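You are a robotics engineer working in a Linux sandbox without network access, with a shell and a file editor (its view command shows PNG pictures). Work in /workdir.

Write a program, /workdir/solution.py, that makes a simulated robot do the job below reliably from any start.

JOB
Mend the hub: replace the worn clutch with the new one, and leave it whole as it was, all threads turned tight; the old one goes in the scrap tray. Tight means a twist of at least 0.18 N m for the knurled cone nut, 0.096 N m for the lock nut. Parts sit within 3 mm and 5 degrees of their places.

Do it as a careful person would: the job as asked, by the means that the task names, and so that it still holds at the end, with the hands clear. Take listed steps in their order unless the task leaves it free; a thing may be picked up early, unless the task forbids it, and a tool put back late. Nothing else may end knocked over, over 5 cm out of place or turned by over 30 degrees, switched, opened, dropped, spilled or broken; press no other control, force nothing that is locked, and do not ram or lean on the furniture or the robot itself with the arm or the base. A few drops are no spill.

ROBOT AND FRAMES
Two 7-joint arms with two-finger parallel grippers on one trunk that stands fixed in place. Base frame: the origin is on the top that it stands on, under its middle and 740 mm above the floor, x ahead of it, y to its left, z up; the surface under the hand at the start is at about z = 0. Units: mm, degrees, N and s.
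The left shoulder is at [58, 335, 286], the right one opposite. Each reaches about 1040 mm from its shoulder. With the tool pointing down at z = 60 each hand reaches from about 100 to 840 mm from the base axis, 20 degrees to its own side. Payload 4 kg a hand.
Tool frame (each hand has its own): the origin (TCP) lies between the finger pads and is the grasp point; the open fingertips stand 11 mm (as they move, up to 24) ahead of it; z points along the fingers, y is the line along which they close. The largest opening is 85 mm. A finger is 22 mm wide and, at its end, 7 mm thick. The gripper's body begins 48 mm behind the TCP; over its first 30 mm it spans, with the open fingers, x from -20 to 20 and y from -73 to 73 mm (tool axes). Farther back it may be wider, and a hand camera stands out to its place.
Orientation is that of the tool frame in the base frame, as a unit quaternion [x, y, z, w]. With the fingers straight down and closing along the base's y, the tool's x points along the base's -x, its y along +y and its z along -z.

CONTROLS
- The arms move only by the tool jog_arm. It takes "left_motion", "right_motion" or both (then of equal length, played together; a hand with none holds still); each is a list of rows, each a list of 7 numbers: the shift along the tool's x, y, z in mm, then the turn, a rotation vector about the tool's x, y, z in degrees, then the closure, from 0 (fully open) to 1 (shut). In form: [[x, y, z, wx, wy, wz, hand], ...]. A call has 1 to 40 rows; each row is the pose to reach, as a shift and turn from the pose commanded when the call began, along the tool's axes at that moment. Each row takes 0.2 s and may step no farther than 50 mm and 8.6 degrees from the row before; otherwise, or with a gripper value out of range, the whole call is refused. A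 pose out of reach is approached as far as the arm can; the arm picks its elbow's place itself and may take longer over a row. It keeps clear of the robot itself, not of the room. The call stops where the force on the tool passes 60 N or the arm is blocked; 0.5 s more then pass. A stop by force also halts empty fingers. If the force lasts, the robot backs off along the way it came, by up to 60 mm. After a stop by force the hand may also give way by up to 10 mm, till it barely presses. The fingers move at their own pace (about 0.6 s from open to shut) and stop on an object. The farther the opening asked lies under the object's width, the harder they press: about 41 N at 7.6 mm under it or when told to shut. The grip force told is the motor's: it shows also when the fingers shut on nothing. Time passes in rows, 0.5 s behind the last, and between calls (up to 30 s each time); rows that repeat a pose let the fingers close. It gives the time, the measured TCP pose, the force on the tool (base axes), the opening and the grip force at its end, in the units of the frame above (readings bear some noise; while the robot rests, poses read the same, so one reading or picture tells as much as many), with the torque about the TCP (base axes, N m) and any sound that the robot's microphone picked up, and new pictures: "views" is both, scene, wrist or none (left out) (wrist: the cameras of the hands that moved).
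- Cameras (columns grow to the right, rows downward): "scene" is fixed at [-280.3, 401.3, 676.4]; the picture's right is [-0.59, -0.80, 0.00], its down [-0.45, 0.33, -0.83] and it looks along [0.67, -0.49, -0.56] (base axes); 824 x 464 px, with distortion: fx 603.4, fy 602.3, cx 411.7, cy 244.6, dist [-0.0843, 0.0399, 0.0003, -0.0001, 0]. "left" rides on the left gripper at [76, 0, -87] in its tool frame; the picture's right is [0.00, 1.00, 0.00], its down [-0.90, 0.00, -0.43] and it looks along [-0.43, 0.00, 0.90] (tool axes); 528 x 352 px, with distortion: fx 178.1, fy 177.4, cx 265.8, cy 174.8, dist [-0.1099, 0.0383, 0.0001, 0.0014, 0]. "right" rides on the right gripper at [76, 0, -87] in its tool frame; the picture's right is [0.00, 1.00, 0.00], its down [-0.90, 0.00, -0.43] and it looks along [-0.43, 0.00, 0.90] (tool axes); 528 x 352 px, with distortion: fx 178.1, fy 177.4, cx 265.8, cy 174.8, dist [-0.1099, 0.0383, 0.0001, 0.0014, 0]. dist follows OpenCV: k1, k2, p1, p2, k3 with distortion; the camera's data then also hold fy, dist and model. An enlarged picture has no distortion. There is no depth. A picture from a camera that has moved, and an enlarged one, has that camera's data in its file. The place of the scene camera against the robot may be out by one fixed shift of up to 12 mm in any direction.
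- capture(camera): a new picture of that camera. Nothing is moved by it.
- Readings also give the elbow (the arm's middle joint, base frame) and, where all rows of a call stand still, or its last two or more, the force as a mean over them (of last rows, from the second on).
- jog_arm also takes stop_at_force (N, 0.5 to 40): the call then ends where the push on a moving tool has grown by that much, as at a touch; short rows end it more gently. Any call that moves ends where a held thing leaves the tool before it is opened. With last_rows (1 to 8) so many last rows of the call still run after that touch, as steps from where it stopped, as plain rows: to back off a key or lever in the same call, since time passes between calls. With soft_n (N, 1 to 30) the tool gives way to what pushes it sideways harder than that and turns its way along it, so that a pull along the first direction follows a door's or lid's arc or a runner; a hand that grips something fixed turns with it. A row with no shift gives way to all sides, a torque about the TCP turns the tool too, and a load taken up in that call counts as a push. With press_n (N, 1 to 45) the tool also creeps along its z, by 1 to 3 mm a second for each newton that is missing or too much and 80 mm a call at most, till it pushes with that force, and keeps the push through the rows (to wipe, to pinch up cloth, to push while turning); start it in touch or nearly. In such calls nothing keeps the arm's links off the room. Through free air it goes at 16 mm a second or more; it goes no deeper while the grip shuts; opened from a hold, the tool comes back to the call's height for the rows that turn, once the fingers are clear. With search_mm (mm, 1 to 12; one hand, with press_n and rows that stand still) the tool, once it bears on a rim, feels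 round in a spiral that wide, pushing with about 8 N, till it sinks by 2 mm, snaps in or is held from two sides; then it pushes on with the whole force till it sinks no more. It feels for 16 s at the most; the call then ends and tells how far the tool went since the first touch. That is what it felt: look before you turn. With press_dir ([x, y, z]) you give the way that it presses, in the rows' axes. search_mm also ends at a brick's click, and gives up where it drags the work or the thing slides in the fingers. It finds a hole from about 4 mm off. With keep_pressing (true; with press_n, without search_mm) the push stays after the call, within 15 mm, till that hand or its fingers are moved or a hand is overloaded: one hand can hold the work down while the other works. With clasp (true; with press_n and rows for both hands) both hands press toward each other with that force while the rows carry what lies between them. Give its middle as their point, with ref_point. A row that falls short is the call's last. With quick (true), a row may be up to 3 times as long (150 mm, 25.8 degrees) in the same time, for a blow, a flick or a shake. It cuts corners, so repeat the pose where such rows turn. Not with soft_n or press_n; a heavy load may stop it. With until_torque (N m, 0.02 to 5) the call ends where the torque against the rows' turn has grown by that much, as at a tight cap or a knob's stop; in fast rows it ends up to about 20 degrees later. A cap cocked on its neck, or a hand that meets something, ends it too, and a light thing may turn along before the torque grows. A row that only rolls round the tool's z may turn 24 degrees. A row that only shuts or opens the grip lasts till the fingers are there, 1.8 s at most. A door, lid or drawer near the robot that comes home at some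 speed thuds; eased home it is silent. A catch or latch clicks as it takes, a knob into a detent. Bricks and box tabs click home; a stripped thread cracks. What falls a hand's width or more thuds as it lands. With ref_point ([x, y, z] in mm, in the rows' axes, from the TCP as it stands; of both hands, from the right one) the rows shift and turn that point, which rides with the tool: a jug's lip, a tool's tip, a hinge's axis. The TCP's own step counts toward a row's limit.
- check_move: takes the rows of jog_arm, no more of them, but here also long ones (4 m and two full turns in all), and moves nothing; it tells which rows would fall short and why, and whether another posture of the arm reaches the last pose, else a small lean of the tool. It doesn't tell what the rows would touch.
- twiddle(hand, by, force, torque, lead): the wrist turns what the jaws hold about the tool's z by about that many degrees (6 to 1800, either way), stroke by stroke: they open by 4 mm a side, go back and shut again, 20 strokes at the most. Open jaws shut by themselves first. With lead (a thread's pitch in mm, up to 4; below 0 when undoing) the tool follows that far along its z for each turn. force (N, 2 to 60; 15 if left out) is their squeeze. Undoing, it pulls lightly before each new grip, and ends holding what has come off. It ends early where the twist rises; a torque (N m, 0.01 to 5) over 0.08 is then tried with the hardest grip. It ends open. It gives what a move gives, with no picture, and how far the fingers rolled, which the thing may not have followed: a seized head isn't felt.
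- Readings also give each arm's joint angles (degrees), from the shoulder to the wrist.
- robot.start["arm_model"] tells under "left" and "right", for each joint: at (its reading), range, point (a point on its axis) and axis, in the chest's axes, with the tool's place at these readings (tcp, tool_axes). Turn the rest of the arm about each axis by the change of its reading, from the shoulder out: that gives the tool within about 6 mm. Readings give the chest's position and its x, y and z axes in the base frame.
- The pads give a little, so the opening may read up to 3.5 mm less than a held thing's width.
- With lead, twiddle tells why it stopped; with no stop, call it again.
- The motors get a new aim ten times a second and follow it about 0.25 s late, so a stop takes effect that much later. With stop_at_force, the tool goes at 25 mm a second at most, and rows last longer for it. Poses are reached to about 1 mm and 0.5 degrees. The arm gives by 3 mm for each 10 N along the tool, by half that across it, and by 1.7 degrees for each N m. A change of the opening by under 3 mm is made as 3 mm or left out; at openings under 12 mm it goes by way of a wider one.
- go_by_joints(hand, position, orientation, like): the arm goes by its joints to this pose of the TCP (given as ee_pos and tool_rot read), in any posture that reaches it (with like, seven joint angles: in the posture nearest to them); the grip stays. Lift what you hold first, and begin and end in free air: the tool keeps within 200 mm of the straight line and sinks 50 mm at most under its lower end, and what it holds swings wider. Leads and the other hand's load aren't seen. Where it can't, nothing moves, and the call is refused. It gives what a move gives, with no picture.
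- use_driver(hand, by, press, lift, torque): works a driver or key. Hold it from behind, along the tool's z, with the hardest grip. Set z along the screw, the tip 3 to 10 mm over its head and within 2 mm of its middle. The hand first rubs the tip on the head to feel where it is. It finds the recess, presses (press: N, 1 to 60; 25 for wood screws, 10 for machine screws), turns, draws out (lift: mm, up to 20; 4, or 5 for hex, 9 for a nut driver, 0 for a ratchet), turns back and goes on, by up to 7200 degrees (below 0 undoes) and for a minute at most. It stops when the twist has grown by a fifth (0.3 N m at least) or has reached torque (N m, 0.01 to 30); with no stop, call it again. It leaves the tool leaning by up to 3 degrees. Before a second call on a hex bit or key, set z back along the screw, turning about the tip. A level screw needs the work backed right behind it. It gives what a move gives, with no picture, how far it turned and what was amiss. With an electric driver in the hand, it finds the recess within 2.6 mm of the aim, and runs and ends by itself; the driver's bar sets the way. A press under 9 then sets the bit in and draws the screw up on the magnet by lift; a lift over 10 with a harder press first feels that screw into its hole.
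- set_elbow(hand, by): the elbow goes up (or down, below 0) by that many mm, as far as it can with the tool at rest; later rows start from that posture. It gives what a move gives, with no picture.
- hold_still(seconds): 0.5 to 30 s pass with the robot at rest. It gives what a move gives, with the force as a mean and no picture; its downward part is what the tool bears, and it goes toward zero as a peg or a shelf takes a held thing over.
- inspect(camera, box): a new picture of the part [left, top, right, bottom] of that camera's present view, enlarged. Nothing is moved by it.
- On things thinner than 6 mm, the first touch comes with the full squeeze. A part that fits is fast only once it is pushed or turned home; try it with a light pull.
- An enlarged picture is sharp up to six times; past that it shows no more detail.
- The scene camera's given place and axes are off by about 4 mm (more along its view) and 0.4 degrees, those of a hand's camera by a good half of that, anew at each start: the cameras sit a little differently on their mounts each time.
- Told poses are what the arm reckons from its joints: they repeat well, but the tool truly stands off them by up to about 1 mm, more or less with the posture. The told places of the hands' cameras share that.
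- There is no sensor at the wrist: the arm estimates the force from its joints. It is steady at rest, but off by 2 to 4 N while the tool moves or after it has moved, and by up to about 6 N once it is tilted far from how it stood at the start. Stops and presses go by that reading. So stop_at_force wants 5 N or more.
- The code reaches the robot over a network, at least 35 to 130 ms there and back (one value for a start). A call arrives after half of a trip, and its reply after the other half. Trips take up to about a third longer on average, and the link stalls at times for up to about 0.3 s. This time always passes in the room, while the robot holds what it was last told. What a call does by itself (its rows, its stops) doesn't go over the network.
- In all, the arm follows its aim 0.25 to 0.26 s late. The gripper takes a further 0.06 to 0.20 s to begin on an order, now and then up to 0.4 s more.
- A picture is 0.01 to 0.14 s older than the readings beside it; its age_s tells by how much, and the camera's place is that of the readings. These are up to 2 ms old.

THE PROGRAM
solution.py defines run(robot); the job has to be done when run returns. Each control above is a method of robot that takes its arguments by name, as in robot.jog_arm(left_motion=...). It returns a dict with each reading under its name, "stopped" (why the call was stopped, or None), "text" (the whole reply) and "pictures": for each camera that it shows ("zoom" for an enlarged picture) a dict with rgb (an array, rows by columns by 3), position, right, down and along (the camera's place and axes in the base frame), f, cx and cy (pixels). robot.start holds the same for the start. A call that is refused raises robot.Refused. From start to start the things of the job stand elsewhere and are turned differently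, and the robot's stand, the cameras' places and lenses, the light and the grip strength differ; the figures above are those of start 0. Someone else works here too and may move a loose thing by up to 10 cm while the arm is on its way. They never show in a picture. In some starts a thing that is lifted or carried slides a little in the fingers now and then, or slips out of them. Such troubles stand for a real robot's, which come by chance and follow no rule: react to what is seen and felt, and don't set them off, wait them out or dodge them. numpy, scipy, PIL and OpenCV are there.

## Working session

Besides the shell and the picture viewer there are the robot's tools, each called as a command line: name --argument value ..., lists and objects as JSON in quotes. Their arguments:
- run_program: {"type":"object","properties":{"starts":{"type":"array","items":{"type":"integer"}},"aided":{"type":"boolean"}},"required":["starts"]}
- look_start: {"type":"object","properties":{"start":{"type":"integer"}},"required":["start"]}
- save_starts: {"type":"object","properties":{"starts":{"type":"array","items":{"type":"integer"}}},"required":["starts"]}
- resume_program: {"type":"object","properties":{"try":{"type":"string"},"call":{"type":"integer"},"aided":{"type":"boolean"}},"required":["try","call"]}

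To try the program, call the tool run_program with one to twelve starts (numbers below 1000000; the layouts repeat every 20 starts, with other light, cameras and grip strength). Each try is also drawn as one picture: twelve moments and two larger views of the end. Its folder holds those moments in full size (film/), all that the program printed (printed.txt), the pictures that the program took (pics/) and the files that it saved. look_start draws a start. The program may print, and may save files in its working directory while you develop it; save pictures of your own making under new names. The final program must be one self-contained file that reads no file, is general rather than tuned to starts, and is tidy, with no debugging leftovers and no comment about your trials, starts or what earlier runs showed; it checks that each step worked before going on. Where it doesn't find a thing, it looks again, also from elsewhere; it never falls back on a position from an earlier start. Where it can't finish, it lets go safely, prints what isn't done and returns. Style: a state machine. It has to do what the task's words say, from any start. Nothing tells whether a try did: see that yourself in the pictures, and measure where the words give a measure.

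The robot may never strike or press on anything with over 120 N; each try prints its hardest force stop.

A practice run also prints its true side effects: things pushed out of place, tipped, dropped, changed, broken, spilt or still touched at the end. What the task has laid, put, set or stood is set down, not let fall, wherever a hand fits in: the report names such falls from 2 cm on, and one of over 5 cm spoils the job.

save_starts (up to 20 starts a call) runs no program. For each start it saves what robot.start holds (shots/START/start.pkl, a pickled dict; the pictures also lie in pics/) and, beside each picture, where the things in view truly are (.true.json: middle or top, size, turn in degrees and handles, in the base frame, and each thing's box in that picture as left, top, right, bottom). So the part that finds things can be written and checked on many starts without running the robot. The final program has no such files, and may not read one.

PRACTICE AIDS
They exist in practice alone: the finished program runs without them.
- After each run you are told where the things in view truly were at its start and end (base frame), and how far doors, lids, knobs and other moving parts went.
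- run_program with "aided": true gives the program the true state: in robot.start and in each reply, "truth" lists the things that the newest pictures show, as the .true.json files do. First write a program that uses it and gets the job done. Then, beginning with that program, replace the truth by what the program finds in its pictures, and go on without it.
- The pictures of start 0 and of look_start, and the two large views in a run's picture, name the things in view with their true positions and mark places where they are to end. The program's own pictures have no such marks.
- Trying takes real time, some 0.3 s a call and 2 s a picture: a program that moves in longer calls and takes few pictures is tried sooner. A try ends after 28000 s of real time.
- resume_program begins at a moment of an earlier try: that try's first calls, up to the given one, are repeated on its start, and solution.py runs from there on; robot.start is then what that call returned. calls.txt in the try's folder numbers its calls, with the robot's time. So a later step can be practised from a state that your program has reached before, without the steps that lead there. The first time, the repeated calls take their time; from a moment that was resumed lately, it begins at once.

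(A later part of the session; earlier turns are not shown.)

View /workdir/runs/042_start203/film.png

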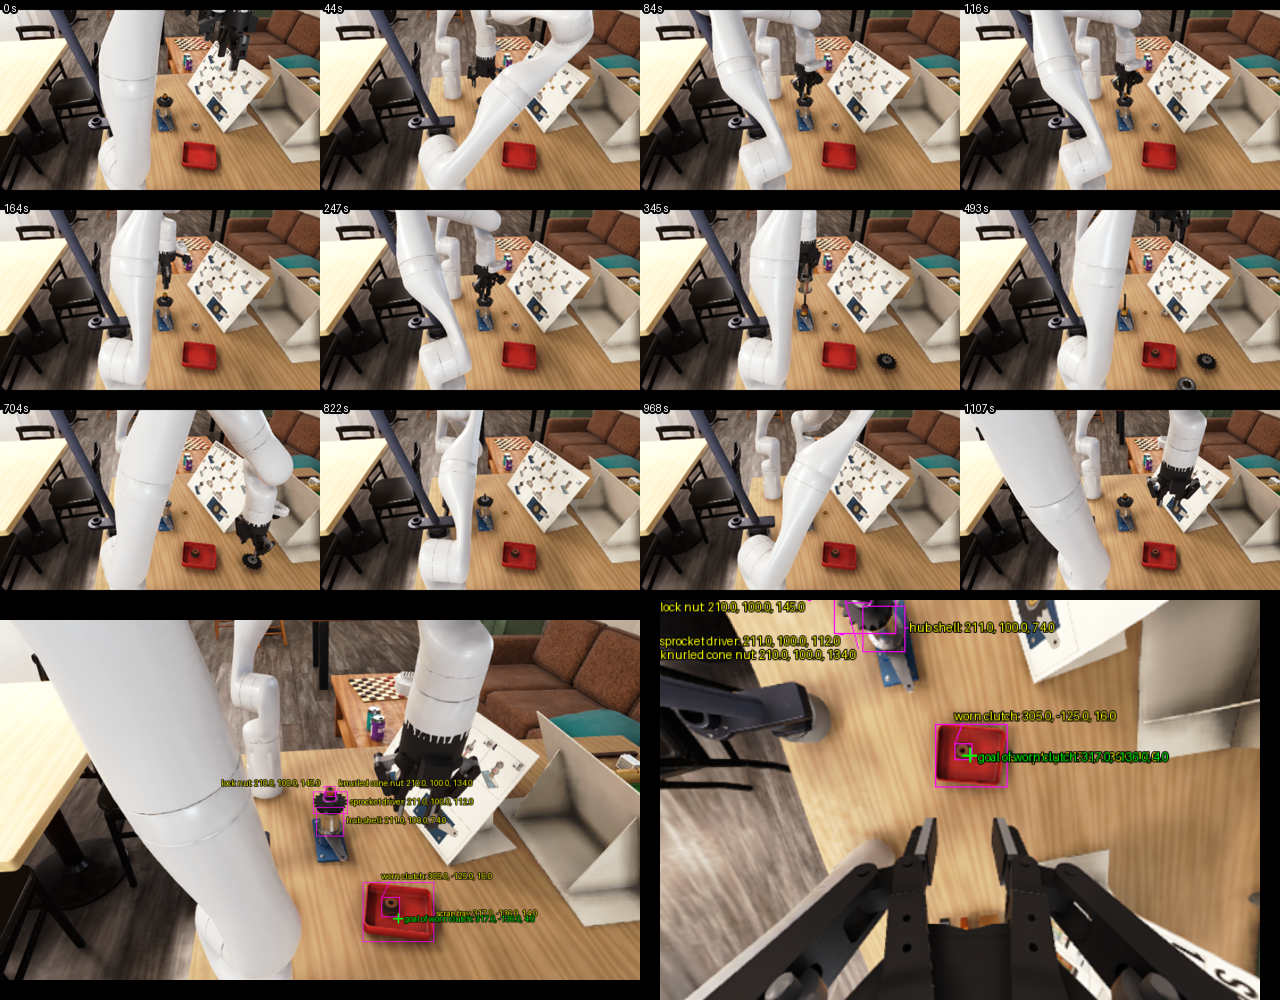

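```bash
cd /workdir && cmp solution.py dev/solution_v9.py && echo same && wc -l solution.py && python3 dev/lint.py && ls | tail -20
```

```text
same
1897 solution.py
lint done 1897 lines
dev
pics
runs
shots
solution.py
start0
```

run_program --starts '[210,211,212,213,214,215,216,217,218,219]'

```text
start 210: the program ran to its end; ended at 757 s after 412 calls; force stops 0; side effects: none; picture: runs/043_start210/film.png
truly, at the start (base frame, mm): clutch middle [292.0, 28.0, 12.0], turned -37.0 degrees; hub shell middle [210.0, 0.0, 74.0], turned -90.0 degrees; sprocket driver middle [210.0, 0.0, 112.0], turned -90.0 degrees; knurled cone nut middle [210.0, 0.0, 134.0], turned -90.0 degrees; lock nut middle [210.0, 0.0, 145.0], turned -90.0 degrees; scrap tray top [334.0, -187.0, 4.0], turned 108.0 degrees; hub leaflet middle [475.0, 141.0, 133.0], turned -89.0 degrees; scrap tray middle [334.0, -187.0, 14.0], turned 108.0 degrees
truly, at the end (base frame, mm): clutch middle [210.0, 0.0, 79.0], turned -17.0 degrees; hub shell middle [210.0, 0.0, 74.0], turned -90.0 degrees; sprocket driver middle [210.0, 0.0, 112.0], turned -91.0 degrees; knurled cone nut middle [210.0, 0.0, 134.0], turned 168.0 degrees; lock nut middle [210.0, 0.0, 145.0], turned 150.0 degrees; worn clutch middle [333.0, -185.0, 16.0], turned -86.0 degrees; scrap tray top [334.0, -187.0, 4.0], turned 108.0 degrees; scrap tray middle [334.0, -187.0, 14.0], turned 108.0 degrees
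The hub is mended and the worn clutch is in the scrap tray.

start 211: the program ran to its end; ended at 548 s after 382 calls; force stops 0; side effects: none; picture: runs/043_start211/film.png
truly, at the start (base frame, mm): clutch middle [166.0, -62.0, 12.0], turned -140.0 degrees; hub shell middle [160.0, 100.0, 74.0], turned -90.0 degrees; sprocket driver middle [160.0, 100.0, 112.0], turned -90.0 degrees; knurled cone nut middle [160.0, 100.0, 134.0], turned -90.0 degrees; lock nut middle [160.0, 100.0, 145.0], turned -90.0 degrees; scrap tray top [201.0, -252.0, 4.0], turned -81.0 degrees; hub leaflet middle [438.0, 129.0, 133.0], turned -99.0 degrees; scrap tray middle [201.0, -252.0, 14.0], turned -81.0 degrees
truly, at the end (base frame, mm): brake sleeve middle [160.0, 100.0, 56.0], turned -90.0 degrees; clutch middle [309.0, 292.0, 16.0], turned -63.0 degrees; hub shell middle [241.0, -79.0, 37.0], turned -119.0 degrees; sprocket driver middle [380.0, -290.0, 16.0], turned -150.0 degrees; knurled cone nut middle [450.0, -210.0, 6.0], turned 59.0 degrees; lock nut middle [351.0, -190.0, 5.0], turned 100.0 degrees; worn clutch middle [200.0, -248.0, 16.0], turned 37.0 degrees; scrap tray top [201.0, -252.0, 4.0], turned -81.0 degrees; hub leaflet middle [440.0, 129.0, 133.0], turned -99.0 degrees
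put_on: the right arm stopped short: no room
set_down: the arm can't rise
set_down: the arm can't rise
set_down: the arm can't rise
set_down: the arm can't rise
set_down: the arm can't rise
set_down: the arm can't rise
set_down: the arm can't rise
set_down: the arm can't rise
set_down: the arm can't rise
set_down: the arm can't rise
set_down: the arm can't rise
set_down: the arm can't rise
set_down: the arm can't rise
set_down: the arm can't rise
set_down: the arm can't rise
set_down: the arm can't rise
set_down: the arm can't rise
set_down: the arm can't rise
set_down: the arm can't rise
set_down: the arm can't rise
set_down: the arm can't rise
set_down: the arm can't rise
set_down: the arm can't rise
set_down: the arm can't rise
set_down: the arm can't rise
set_down: the arm can't rise
set_down: the arm can't rise
set_down: the arm can't rise
set_down: the arm can't rise
Not done: the new clutch isn't on the hub; the shell isn't on the hub; the sprocket isn't on the hub; the cone nut isn't on the hub; the lock nut isn't on the hub

start 212: the program ran to its end; ended at 808 s after 419 calls; force stops 0; side effects: none; picture: runs/043_start212/film.png
truly, at the start (base frame, mm): clutch middle [299.0, 56.0, 12.0], turned 139.0 degrees; hub shell middle [210.0, 50.0, 74.0], turned -90.0 degrees; sprocket driver middle [210.0, 50.0, 112.0], turned -90.0 degrees; knurled cone nut middle [210.0, 50.0, 134.0], turned -90.0 degrees; lock nut middle [210.0, 50.0, 145.0], turned -90.0 degrees; scrap tray top [322.0, -371.0, 4.0], turned -54.0 degrees; hub leaflet middle [490.0, 29.0, 133.0], turned -104.0 degrees; scrap tray middle [322.0, -371.0, 14.0], turned -54.0 degrees
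truly, at the end (base frame, mm): clutch middle [211.0, 50.0, 79.0], turned 158.0 degrees; hub shell middle [211.0, 50.0, 74.0], turned -87.0 degrees; sprocket driver middle [210.0, 50.0, 112.0], turned -90.0 degrees; knurled cone nut middle [210.0, 50.0, 134.0], turned 124.0 degrees; lock nut middle [210.0, 50.0, 145.0], turned 160.0 degrees; worn clutch middle [324.0, -370.0, 16.0], turned 174.0 degrees; scrap tray top [322.0, -371.0, 4.0], turned -54.0 degrees; scrap tray middle [322.0, -371.0, 14.0], turned -54.0 degrees; pump valve middle [300.0, -625.0, 36.0], turned -90.0 degrees; shampoo button middle [236.0, -610.0, 18.0], turned -90.0 degrees; pump valve middle [300.0, -680.0, 36.0], turned -90.0 degrees; pump holder middle [300.0, -680.0, 22.0], turned 0.0 degrees; body wash button middle [236.0, -690.0, 18.0], turned -90.0 degrees; dispenser leaflet middle [519.0, -670.0, 133.0], turned -90.0 degrees; locking bar middle [186.0, -690.0, 9.0], turned -90.0 degrees
The hub is mended and the worn clutch is in the scrap tray.

start 213: the program ran to its end; ended at 811 s after 415 calls; force stops 0; side effects: none; picture: runs/043_start213/film.png
truly, at the start (base frame, mm): clutch middle [160.0, 36.0, 12.0], turned -157.0 degrees; hub shell middle [450.0, 90.0, 74.0], turned -180.0 degrees; sprocket driver middle [450.0, 90.0, 112.0], turned -180.0 degrees; knurled cone nut middle [450.0, 90.0, 134.0], turned -180.0 degrees; lock nut middle [450.0, 90.0, 145.0], turned -180.0 degrees; scrap tray top [295.0, 216.0, 4.0], turned -15.0 degrees; hub leaflet middle [543.0, -152.0, 133.0], turned -171.0 degrees; scrap tray middle [295.0, 216.0, 14.0], turned -15.0 degrees
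truly, at the end (base frame, mm): clutch middle [450.0, 91.0, 79.0], turned 133.0 degrees; hub shell middle [450.0, 91.0, 74.0], turned 180.0 degrees; sprocket driver middle [450.0, 91.0, 112.0], turned 179.0 degrees; knurled cone nut middle [450.0, 90.0, 134.0], turned 50.0 degrees; lock nut middle [450.0, 90.0, 145.0], turned 60.0 degrees; worn clutch middle [289.0, 217.0, 16.0], turned -81.0 degrees; scrap tray top [295.0, 216.0, 4.0], turned -15.0 degrees; scrap tray middle [295.0, 216.0, 14.0], turned -15.0 degrees
The hub is mended and the worn clutch is in the scrap tray.

start 214: the program ran to its end; ended at 754 s after 405 calls; force stops 0; side effects: none; picture: runs/043_start214/film.png
truly, at the start (base frame, mm): clutch middle [203.0, -168.0, 12.0], turned 0.0 degrees; hub shell middle [210.0, 50.0, 74.0], turned -90.0 degrees; sprocket driver middle [210.0, 50.0, 112.0], turned -90.0 degrees; knurled cone nut middle [210.0, 50.0, 134.0], turned -90.0 degrees; lock nut middle [210.0, 50.0, 145.0], turned -90.0 degrees; scrap tray top [450.0, -242.0, 4.0], turned -80.0 degrees; hub leaflet middle [430.0, 201.0, 133.0], turned -91.0 degrees; scrap tray middle [450.0, -242.0, 14.0], turned -80.0 degrees
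truly, at the end (base frame, mm): clutch middle [210.0, 51.0, 79.0], turned -40.0 degrees; hub shell middle [210.0, 50.0, 74.0], turned -90.0 degrees; sprocket driver middle [210.0, 50.0, 112.0], turned -90.0 degrees; knurled cone nut middle [210.0, 50.0, 134.0], turned 174.0 degrees; lock nut middle [210.0, 50.0, 145.0], turned 150.0 degrees; worn clutch middle [453.0, -246.0, 16.0], turned -143.0 degrees; scrap tray top [450.0, -242.0, 4.0], turned -80.0 degrees; scrap tray middle [450.0, -242.0, 14.0], turned -80.0 degrees
The hub is mended and the worn clutch is in the scrap tray.

start 215: the program ran to its end; ended at 1012 s after 542 calls; force stops 0; side effects: none; picture: runs/043_start215/film.png
truly, at the start (base frame, mm): clutch middle [235.0, -133.0, 12.0], turned 54.0 degrees; hub shell middle [210.0, 0.0, 74.0], turned -90.0 degrees; sprocket driver middle [210.0, 0.0, 112.0], turned -90.0 degrees; knurled cone nut middle [210.0, 0.0, 134.0], turned -90.0 degrees; lock nut middle [210.0, 0.0, 145.0], turned -90.0 degrees; scrap tray top [387.0, -244.0, 4.0], turned -63.0 degrees; hub leaflet middle [415.0, 75.0, 133.0], turned -99.0 degrees; game leaflet middle [776.0, -100.0, 133.0], turned 90.0 degrees; scrap tray middle [387.0, -244.0, 14.0], turned -63.0 degrees
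truly, at the end (base frame, mm): clutch middle [209.0, 0.0, 79.0], turned 149.0 degrees; hub shell middle [210.0, 0.0, 74.0], turned -91.0 degrees; sprocket driver middle [209.0, 0.0, 112.0], turned -101.0 degrees; knurled cone nut middle [210.0, 0.0, 134.0], turned 107.0 degrees; lock nut middle [210.0, 0.0, 145.0], turned 39.0 degrees; worn clutch middle [389.0, -247.0, 16.0], turned 111.0 degrees; scrap tray top [386.0, -244.0, 4.0], turned -63.0 degrees; scrap tray middle [386.0, -244.0, 14.0], turned -63.0 degrees; hub leaflet middle [415.0, 75.0, 133.0], turned -99.0 degrees
pick_up: the part has left the fingers
put_on: the part has left the fingers
retake: the lock nut isn't on the hub
pick_up: the fingers met something
The hub is mended and the worn clutch is in the scrap tray.

start 216: the program ran to its end; ended at 870 s after 455 calls; force stops 0; side effects: none; picture: runs/043_start216/film.png
truly, at the start (base frame, mm): clutch middle [367.0, -132.0, 12.0], turned -48.0 degrees; hub shell middle [210.0, 100.0, 74.0], turned -90.0 degrees; sprocket driver middle [210.0, 100.0, 112.0], turned -90.0 degrees; knurled cone nut middle [210.0, 100.0, 134.0], turned -90.0 degrees; lock nut middle [210.0, 100.0, 145.0], turned -90.0 degrees; scrap tray top [368.0, -232.0, 4.0], turned -90.0 degrees; hub leaflet middle [530.0, 73.0, 133.0], turned -85.0 degrees; scrap tray middle [368.0, -232.0, 14.0], turned -90.0 degrees
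truly, at the end (base frame, mm): clutch middle [211.0, 100.0, 79.0], turned 157.0 degrees; hub shell middle [210.0, 100.0, 74.0], turned -91.0 degrees; sprocket driver middle [210.0, 101.0, 112.0], turned -90.0 degrees; knurled cone nut middle [210.0, 100.0, 134.0], turned 116.0 degrees; lock nut middle [210.0, 100.0, 145.0], turned 149.0 degrees; worn clutch middle [370.0, -227.0, 16.0], turned -96.0 degrees; scrap tray top [368.0, -232.0, 4.0], turned -90.0 degrees; scrap tray middle [368.0, -232.0, 14.0], turned -90.0 degrees; pump valve middle [300.0, -575.0, 36.0], turned -90.0 degrees; shampoo button middle [236.0, -560.0, 18.0], turned -90.0 degrees
pick_up: the fingers missed the lock nut
The hub is mended and the worn clutch is in the scrap tray.

start 217: the program ran to its end; ended at 787 s after 415 calls; force stops 0; side effects: none; picture: runs/043_start217/film.png
truly, at the start (base frame, mm): clutch middle [90.0, -49.0, 12.0], turned 13.0 degrees; hub shell middle [160.0, 100.0, 74.0], turned -90.0 degrees; sprocket driver middle [160.0, 100.0, 112.0], turned -90.0 degrees; knurled cone nut middle [160.0, 100.0, 134.0], turned -90.0 degrees; lock nut middle [160.0, 100.0, 145.0], turned -90.0 degrees; scrap tray top [290.0, -284.0, 4.0], turned -83.0 degrees; hub leaflet middle [439.0, 225.0, 133.0], turned -89.0 degrees; scrap tray middle [290.0, -284.0, 14.0], turned -83.0 degrees
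truly, at the end (base frame, mm): clutch middle [159.0, 100.0, 79.0], turned 13.0 degrees; hub shell middle [160.0, 100.0, 74.0], turned -90.0 degrees; sprocket driver middle [160.0, 101.0, 112.0], turned -91.0 degrees; knurled cone nut middle [160.0, 100.0, 134.0], turned 125.0 degrees; lock nut middle [160.0, 100.0, 145.0], turned 139.0 degrees; worn clutch middle [288.0, -286.0, 16.0], turned -129.0 degrees; scrap tray top [290.0, -284.0, 4.0], turned -83.0 degrees; scrap tray middle [290.0, -284.0, 14.0], turned -83.0 degrees; pump valve middle [250.0, -575.0, 36.0], turned -90.0 degrees; shampoo button middle [186.0, -560.0, 18.0], turned -90.0 degrees; pump valve middle [250.0, -630.0, 36.0], turned -90.0 degrees; pump holder middle [250.0, -630.0, 22.0], turned 0.0 degrees; dispenser leaflet middle [469.0, -620.0, 133.0], turned -90.0 degrees; body wash button middle [186.0, -640.0, 18.0], turned -90.0 degrees
The hub is mended and the worn clutch is in the scrap tray.

start 218: the program ran to its end; ended at 831 s after 446 calls; force stops 0; side effects: none; picture: runs/043_start218/film.png
truly, at the start (base frame, mm): clutch middle [119.0, 84.0, 12.0], turned -4.0 degrees; hub shell middle [210.0, 100.0, 74.0], turned -90.0 degrees; sprocket driver middle [210.0, 100.0, 112.0], turned -90.0 degrees; knurled cone nut middle [210.0, 100.0, 134.0], turned -90.0 degrees; lock nut middle [210.0, 100.0, 145.0], turned -90.0 degrees; scrap tray top [320.0, -299.0, 4.0], turned -76.0 degrees; hub leaflet middle [423.0, 297.0, 133.0], turned -89.0 degrees
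truly, at the end (base frame, mm): clutch middle [211.0, 100.0, 79.0], turned -95.0 degrees; hub shell middle [210.0, 99.0, 74.0], turned -93.0 degrees; sprocket driver middle [211.0, 100.0, 112.0], turned -90.0 degrees; knurled cone nut middle [210.0, 100.0, 134.0], turned 136.0 degrees; lock nut middle [210.0, 100.0, 145.0], turned 160.0 degrees; worn clutch middle [327.0, -300.0, 16.0], turned -81.0 degrees; scrap tray top [320.0, -299.0, 4.0], turned -76.0 degrees; scrap tray middle [320.0, -299.0, 14.0], turned -76.0 degrees; pump valve middle [300.0, -575.0, 36.0], turned -90.0 degrees; shampoo button middle [236.0, -560.0, 18.0], turned -90.0 degrees; pump valve middle [300.0, -630.0, 36.0], turned -90.0 degrees; pump holder middle [300.0, -630.0, 22.0], turned 0.0 degrees; body wash button middle [236.0, -640.0, 18.0], turned -90.0 degrees; dispenser leaflet middle [519.0, -620.0, 133.0], turned -90.0 degrees; locking bar middle [186.0, -640.0, 9.0], turned -90.0 degrees
The hub is mended and the worn clutch is in the scrap tray.

start 219: the program ran to its end; ended at 860 s after 412 calls; force stops 0; side effects: none; picture: runs/043_start219/film.png
truly, at the start (base frame, mm): clutch middle [275.0, 36.0, 12.0], turned -159.0 degrees; hub shell middle [160.0, 150.0, 74.0], turned -90.0 degrees; sprocket driver middle [160.0, 150.0, 112.0], turned -90.0 degrees; knurled cone nut middle [160.0, 150.0, 134.0], turned -90.0 degrees; lock nut middle [160.0, 150.0, 145.0], turned -90.0 degrees; scrap tray top [242.0, -174.0, 4.0], turned -80.0 degrees; hub leaflet middle [426.0, 311.0, 133.0], turned -74.0 degrees; scrap tray middle [242.0, -174.0, 14.0], turned -80.0 degrees; game leaflet middle [726.0, 50.0, 133.0], turned 90.0 degrees
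truly, at the end (base frame, mm): clutch middle [160.0, 151.0, 79.0], turned 69.0 degrees; hub shell middle [160.0, 151.0, 74.0], turned -88.0 degrees; sprocket driver middle [161.0, 151.0, 112.0], turned -91.0 degrees; knurled cone nut middle [160.0, 150.0, 134.0], turned 116.0 degrees; lock nut middle [160.0, 150.0, 145.0], turned 158.0 degrees; worn clutch middle [240.0, -172.0, 16.0], turned 23.0 degrees; scrap tray top [242.0, -174.0, 4.0], turned -80.0 degrees; scrap tray middle [242.0, -174.0, 14.0], turned -80.0 degrees; pump valve middle [250.0, -525.0, 36.0], turned -90.0 degrees
The hub is mended and the worn clutch is in the scrap tray.
```

View /workdir/runs/043_start211/film.png

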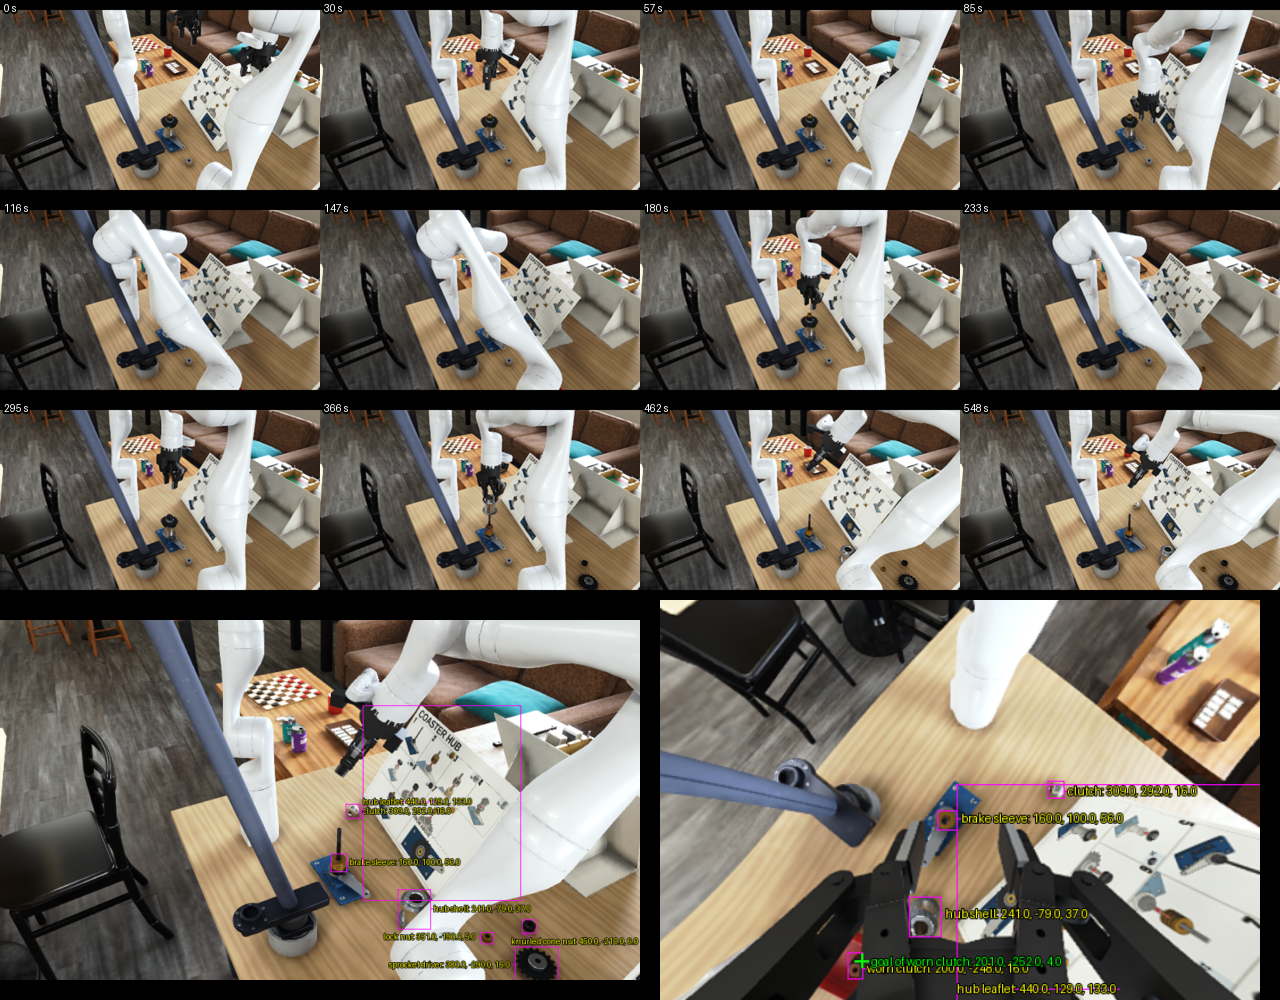

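```bash
cd /workdir && ls runs/043_start211 && tail -70 runs/043_start211/calls.txt | cut -c1-260 | head -50; wc -l dev/src/*.py; cat dev/build.sh
```

```text
calls.txt
film
film.png
pics
printed.txt
solution.py
313 509.8 s check_move
314 510.6 s jog_arm
315 511.7 s hold_still
316 512.2 s check_move
317 512.3 s check_move
318 512.4 s check_move
319 513.2 s jog_arm
320 514.4 s hold_still
321 514.8 s check_move
322 514.9 s check_move
323 515.0 s check_move
324 515.9 s jog_arm
325 517.0 s hold_still
326 517.5 s check_move
327 517.6 s check_move
328 517.7 s check_move
329 518.5 s jog_arm
330 519.6 s hold_still
331 520.1 s check_move
332 520.2 s check_move
333 520.3 s check_move
334 521.2 s jog_arm
335 522.3 s hold_still
336 522.8 s check_move
337 522.9 s check_move
338 523.0 s check_move
339 523.8 s jog_arm
340 524.9 s hold_still
341 525.4 s check_move
342 525.6 s check_move
343 525.7 s check_move
344 526.5 s jog_arm
345 527.6 s hold_still
346 528.1 s check_move
347 528.2 s check_move
348 528.4 s check_move
349 529.2 s jog_arm
350 530.3 s hold_still
351 530.8 s check_move
352 530.9 s check_move
353 531.0 s check_move
354 531.8 s jog_arm
355 532.9 s hold_still
356 533.4 s check_move
357 533.5 s check_move
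358 533.7 s check_move
359 534.5 s jog_arm
360 535.6 s hold_still
361 536.1 s check_move
362 536.2 s check_move
  121 dev/src/00_head.py
  109 dev/src/10_view.py
  216 dev/src/20_fit.py
  146 dev/src/25_parts.py
   74 dev/src/30_table.py
  235 dev/src/40_arm.py
  412 dev/src/50_bench.py
  584 dev/src/60_job.py
 1897 total
#!/bin/bash
# build.sh            -> clean solution.py ; build.sh dev ["python to set _CFG"] -> with hooks
cd /workdir; cat dev/src/*.py > solution.py
[ "$1" = dev ] && python3 - "$2" >> solution.py <<'P'
import sys; print(open('dev/hooks.py').read().replace('#CFG', sys.argv[1]))
P
python3 -c "import ast;ast.parse(open('solution.py').read())"; python3 -m pyflakes solution.py 2>/dev/null; wc -l solution.py
```

```bash
cd /workdir && cat dev/src/00_head.py dev/src/40_arm.py
```

```text
"""Mend the coaster hub: swap its worn clutch for the new one and scrap the old.

The right arm does the work, guided by its hand camera; the left one is put out of the way.
Parts are found by fitting their known shapes to edges in the pictures, and obstacles by carving
a map out of the space that is seen to be empty. Class Job, at the end, is the state machine.
Lengths are in mm, angles in degrees, forces in N.
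"""
from contextlib import suppress
from dataclasses import dataclass, replace
from itertools import chain, islice, product
from operator import itemgetter

import cv2
import numpy as np
from scipy import ndimage
from scipy.optimize import least_squares
from scipy.spatial.transform import Rotation

UP = np.array([0.0, 0.0, 1.0])


class Trouble(Exception):
    """A step went wrong; the job may still go on."""


# ---------------------------------------------------------------- geometry

def wrap(angle, period=360.0):
    return (angle + period / 2) % period - period / 2


def heading(angle):
    angle = np.radians(angle)
    return np.stack([np.cos(angle), np.sin(angle), 0 * angle], -1)


def unit(vectors):
    return vectors / np.maximum(np.linalg.norm(vectors, axis=-1, keepdims=True), 1e-9)


def bearing(vector):
    return np.degrees(np.arctan2(vector[1], vector[0]))


def angle_between(a, b):
    return float(np.degrees(np.arccos(np.clip(unit(a) @ unit(b), -1, 1))))


def turn(rotvec):
    return Rotation.from_rotvec(np.array(rotvec, float), degrees=True).as_matrix()


def rotvec_of(matrix):
    return Rotation.from_matrix(matrix).as_rotvec(degrees=True)


def at(xy, z):
    return np.array([xy[0], xy[1], z], float)


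def distance(a, b):
    """The distance between two places as seen from above."""
    return float(np.hypot(a[0] - b[0], a[1] - b[1]))


def pointing_down(yaw, lean=0.0):
    """Tool axes with the camera toward `yaw` and the wrist leaning away from it by `lean`."""
    return np.column_stack([heading(yaw), heading(yaw - 90), -UP]) @ turn([0, lean, 0])


def yaw_of(tool):
    return bearing(tool[:, 1]) + 90


@dataclass
class Pose:
    """A frame: its origin and its axes as columns."""
    pos: np.ndarray
    rot: np.ndarray

    def __mul__(self, inner):
        return Pose(self.pos + self.rot @ inner.pos, self.rot @ inner.rot)

    def inverse(self):
        return Pose(-self.rot.T @ self.pos, self.rot.T)

    def place(self, points):
        return self.pos + np.asarray(points, float) @ self.rot.T

    def shifted(self, shift):
        return Pose(self.pos + shift, self.rot)

    def varied(self, change):
        """Shifted and turned in its own axes by six numbers."""
        return self * Pose(np.array(change[:3], float), turn(change[3:]))

    @property
    def axis(self):
        return self.rot[:, 2]

    @property
    def spin(self):
        return bearing(self.rot[:, 0])

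    @property
    def tilt(self):
        return angle_between(self.axis, UP)

    @property
    def on_end(self):
        return abs(self.axis[2]) > 0.95

    def near(self, other, shift, angle):
        return (np.linalg.norm(self.pos - other.pos) < shift
                and np.linalg.norm(rotvec_of(self.rot.T @ other.rot)) < angle)


def upright(xy, z=0.0, spin=0.0):
    return Pose(at(xy, z), turn([0, 0, spin]))


# ---------------------------------------------------------------- an arm

UPPER_ARM, FOREARM, HAND = 420.8, 314.4, 309.5
ROLL_RANGE = 155.0


class Arm:
    """One arm. `aim` is the pose last commanded, from which the rows of a call count."""

    def __init__(self, robot, side):
        self.robot, self.side = robot, side
        self.reading = robot.start
        joints = robot.start["arm_model"][side]["point"]
        self.shoulder = at(joints[0], joints[1][2]) + robot.start["chest position"]
        self.aim = self.pose
        self.opening = self.width
        self.loaded = False
        self.roll = self.read("joint angles")[6] * (1 if side == "right" else -1)
        self.roll += wrap(self.roll_of(self.aim) - self.roll)
        self.lens = dict(robot.start["pictures"][side])
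        self.told_mount = self.aim.inverse() * View(self.lens).told
        self.mount = None

    def read(self, name):
        return self.reading[f"{self.side}_{name}"]

    @property
    def pose(self):
        return Pose(np.array(self.read("ee_pos"), float), Rotation.from_quat(self.read("tool_rot")).as_matrix())

    @property
    def width(self):
        return self.read("width")

    @property
    def holds(self):
        return self.read("grip_force") > 4 and self.width > self.opening + 2

    # -- posture

    def azimuth(self, place):
        return bearing(place - self.shoulder)

    def roll_of(self, pose):
        """How far the tool is turned from its camera facing away from the shoulder."""
        roll = wrap(yaw_of(pose.rot) - self.azimuth(pose.pos))
        return roll if abs(roll) <= ROLL_RANGE + 1 else self.roll + wrap(roll - self.roll)

    def over(self, place, height, roll):
        """The tool straight down over a place."""
        return Pose(at(place, height), pointing_down(self.azimuth(at(place, 0)) + roll))

    def joints(self, pose):
        """The right arm's joint angles for a pose, with the elbow straight up."""
        wrist = pose.place([0, 0, -HAND]) - self.shoulder
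        span = np.clip(np.linalg.norm(wrist), 150, UPPER_ARM + FOREARM - 0.1)
        bend = np.arccos((span ** 2 - UPPER_ARM ** 2 - FOREARM ** 2) / (2 * UPPER_ARM * FOREARM))
        lag = np.arctan2(FOREARM * np.sin(bend), UPPER_ARM + FOREARM * np.cos(bend))
        swing, pitch, bend = bearing(wrist), angle_between(wrist, UP) - np.degrees(lag), np.degrees(bend)
        hand = (turn(swing * UP) @ turn([0, pitch + bend, 0])).T @ pose.rot
        twist, roll = -bearing(hand[:, 2]), wrap(bearing(hand[2]))
        return [float(angle) for angle in (swing, pitch, 0, bend, twist, angle_between(hand[:, 2], UP), roll)]

    def elbow(self, pose):
        swing, pitch = self.joints(pose)[:2]
        return self.shoulder + turn(swing * UP) @ turn([0, pitch, 0]) @ (UPPER_ARM * UP)

    def forearm(self, pose):
        """Points from the elbow toward the wrist."""
        return np.linspace(self.elbow(pose), pose.place([0, 0, -HAND]), 4, endpoint=False)

    def reaches(self, pose):
        return 28 < self.joints(pose)[3] < 141 and abs(self.roll_of(pose)) <= ROLL_RANGE

    def raised(self, pose, level):
        """The pose at that height, and as much nearer to the shoulder as the arm needs to reach it."""
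        inward = -heading(self.azimuth(pose.pos))
        poses = [Pose(at(pose.pos, level) + shift * inward, pose.rot) for shift in range(0, 200, 10)]
        return next((each for each in poses if self.joints(each)[3] > 28), poses[-1])

    def strain(self, pose):
        """How near a pose brings the wrist's joints to their ends, or the hand in line with the forearm."""
        twist, flex, roll = self.joints(pose)[4:]
        return (twist / 100) ** 4 + (flex / 105) ** 8 + (roll / 110) ** 4 + max(30 - flex, 0) / 4

    @property
    def askew(self):
        """Whether the elbow has wandered aside or the wrist has flipped over."""
        joints = self.read("joint angles")
        return abs(joints[2]) > 25 or abs(joints[4]) > 135 or joints[5] < 0

    # -- moving

    def motion(self, rows):
        return {self.side + "_motion": [[*map(float, shift), *map(float, spin),
                                         float(np.clip(1 - opening / FULL_OPENING, 0, 1))]
                                        for shift, spin, opening in rows]}

    def jog(self, rows, **options):
        """Play rows of (shift, turn, opening); tells whether the last pose was reached."""
        start, (shift, spin, self.opening) = self.aim, rows[-1]
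        goal = start.varied([*shift, *spin])
        self.reading = self.robot.jog_arm(**self.motion(rows), **options)
        pose, stopped = self.pose, self.reading["stopped"] or ""
        arrived = not stopped and "press_n" not in options and goal.near(pose, 5, 3)
        if "on the row's line" in stopped:
            along, rot = unit(goal.pos - start.pos), goal.rot if goal.near(pose, np.inf, 3) else pose.rot
            self.aim = Pose(start.pos + along * (along @ (pose.pos - start.pos)), rot)
        else:
            self.aim = goal if arrived else pose
        self.roll = self.roll_of(self.aim)
        if self.loaded and not self.holds:
            raise Trouble("the part has left the fingers")
        return arrived

    def rows_to(self, poses):
        """Rows for poses that follow one another; the turn may grow past half a circle."""
        rows, last = [], np.zeros(3)
        for pose in poses:
            step = self.aim.inverse() * pose
            spin = rotvec_of(step.rot)
            last = min((spin, spin - 360 * unit(spin)), key=lambda other: np.linalg.norm(other - last))
            rows.append((step.pos, last, self.opening))
        return rows

    def way(self, start, goal, stride, swivel=8.2):
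        """Poses from `start` to `goal`; the tool turns the way that its wrist has room for."""
        swing = self.azimuth(goal.pos) + self.roll_of(goal) - self.azimuth(start.pos) - self.roll_of(start)
        rest = rotvec_of((turn(swing * UP) @ start.rot).T @ goal.rot)
        length, angle = np.linalg.norm(goal.pos - start.pos), abs(swing) + np.linalg.norm(rest)
        count = int(max(length / stride, angle / swivel)) + 1
        return [Pose(start.pos + share * (goal.pos - start.pos),
                     turn(share * swing * UP) @ start.rot @ turn(share * rest))
                for share in np.arange(1, count + 1) / count]

    def can_pass(self, corners):
        legs = zip([self.aim, *corners], corners)
        poses = [pose for start, goal in legs for pose in self.way(start, goal, 400, 45)]
        return "fall short" not in self.robot.check_move(**self.motion(self.rows_to(poses)))["text"]

    def move(self, goal, stride=40.0, **options):
        """Go straight to `goal`; tells whether it got there."""
        poses = self.way(self.aim, goal, stride)
        count = 40 if np.allclose(self.aim.rot, goal.rot, atol=0.1) else 18
        return all(self.jog(self.rows_to(poses[k:k + count]), **options) for k in range(0, len(poses), count))

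    def go(self, goal, stride=40.0):
        if not self.move(goal, stride):
            raise Trouble(f"the {self.side} arm stopped short: {self.reading['stopped'] or 'no room'}")

    def settle(self, goal):
        """Go to `goal`, and make up for what the readings then still miss."""
        for _ in range(3):
            self.go(goal, stride=15)
            self.rest()
            if goal.near(self.pose, 1.2, 0.7):
                break
            self.aim = self.pose

    def feel(self, goal, force, stride=5.0):
        """Go to `goal` slowly, but stop at a touch; tells whether it got there."""
        return self.move(goal, stride, stop_at_force=force)

    def find_hole(self):
        """Bear down lightly and feel round until the held part sinks."""
        down = (-self.aim.rot[2]).tolist()
        self.jog([((0, 0, 0), (0, 0, 0), self.opening)] * 2, press_n=8, search_mm=5, press_dir=down)

    def wipe(self, shift, rise):
        """Bear down lightly, slide along and come away. Pressing moves the aim, so that is read anew."""
        self.move(self.aim.shifted(shift), 4, press_n=8, press_dir=(-self.aim.rot[2]).tolist(), stop_at_force=25)
        self.move(self.aim.shifted(rise * UP))
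        self.rest()
        self.aim = self.pose

    def rest(self):
        self.reading = self.robot.hold_still(seconds=0.5)

    def raise_elbow(self):
        """Long moves let the elbow sink aside, toward the things on the table."""
        sunk = self.elbow(self.aim)[2] - self.read("elbow")[2]
        if sunk > 50:
            self.reading = self.robot.set_elbow(hand=self.side, by=float(sunk - 10))

    def swing(self, goal, joints):
        """Go to `goal` by the joints, into the posture that is nearest to these angles."""
        self.reading = self.robot.go_by_joints(hand=self.side, position=goal.pos.tolist(), like=joints,
                                               orientation=Rotation.from_matrix(goal.rot).as_quat().tolist())
        self.aim = goal if goal.near(self.pose, 3, 2) else self.pose
        self.roll = self.roll_of(self.aim)

    def spin(self, angle):
        """Turn about the tool's z; clockwise from above is positive."""
        count = int(abs(angle) / 23.9) + 1
        if not self.jog([((0, 0, 0), (0, 0, angle * (k + 1) / count), self.opening) for k in range(count)]):
            raise Trouble("the wrist can't turn")

    def fingers(self, opening):
        if abs(opening - self.opening) > 0.5:
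            self.jog([((0, 0, 0), (0, 0, 0), min(opening, FULL_OPENING))])

    # -- seeing

    def view(self, picture):
        """A picture of this hand's camera, with the fingers marked."""
        view = View(picture, self.mount)
        tool = view.told * self.told_mount.inverse()
        half, tip = self.width / 2, fingertip(self.width)
        for side in (-1, 1):
            for xs, ys, zs in (((-12, 12), (half - 0.3, half + 9), (tip - 39, tip + 0.5)),
                               ((-16, 16), (half + 3, half + 26), (-45, tip - 22))):
                view.cover(tool.place([(x, side * y, z) for x in xs for y in ys for z in zs]))
        view.cover(tool.place([(x, y, z) for x in (-22, 22) for y in (-75, 75) for z in (-75, -55)]))
        return view

    def camera(self):
        """This hand's camera as it stands now, without a new picture."""
        told = self.pose * self.told_mount
        right, down, along = told.rot.T
        return self.view({**self.lens, "position": told.pos, "right": right, "down": down, "along": along})

    def capture(self):
        self.rest()
        return self.view(self.robot.capture(camera=self.side)["pictures"][self.side])

    def zoom(self, point, reach):
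        """An enlarged picture of all within `reach` of a point."""
        self.rest()
        camera = self.camera()
        half = np.minimum(np.array([1.5, 1.0]) * max(reach, 40) * camera.scale(point), camera.size / 2)
        middle = np.clip(camera.pixels(point), half, camera.size - half)
        box = [int(round(edge)) for edge in (*(middle - half), *(middle + half))]
        return self.view(self.robot.inspect(camera=self.side, box=box)["pictures"]["zoom"])
```

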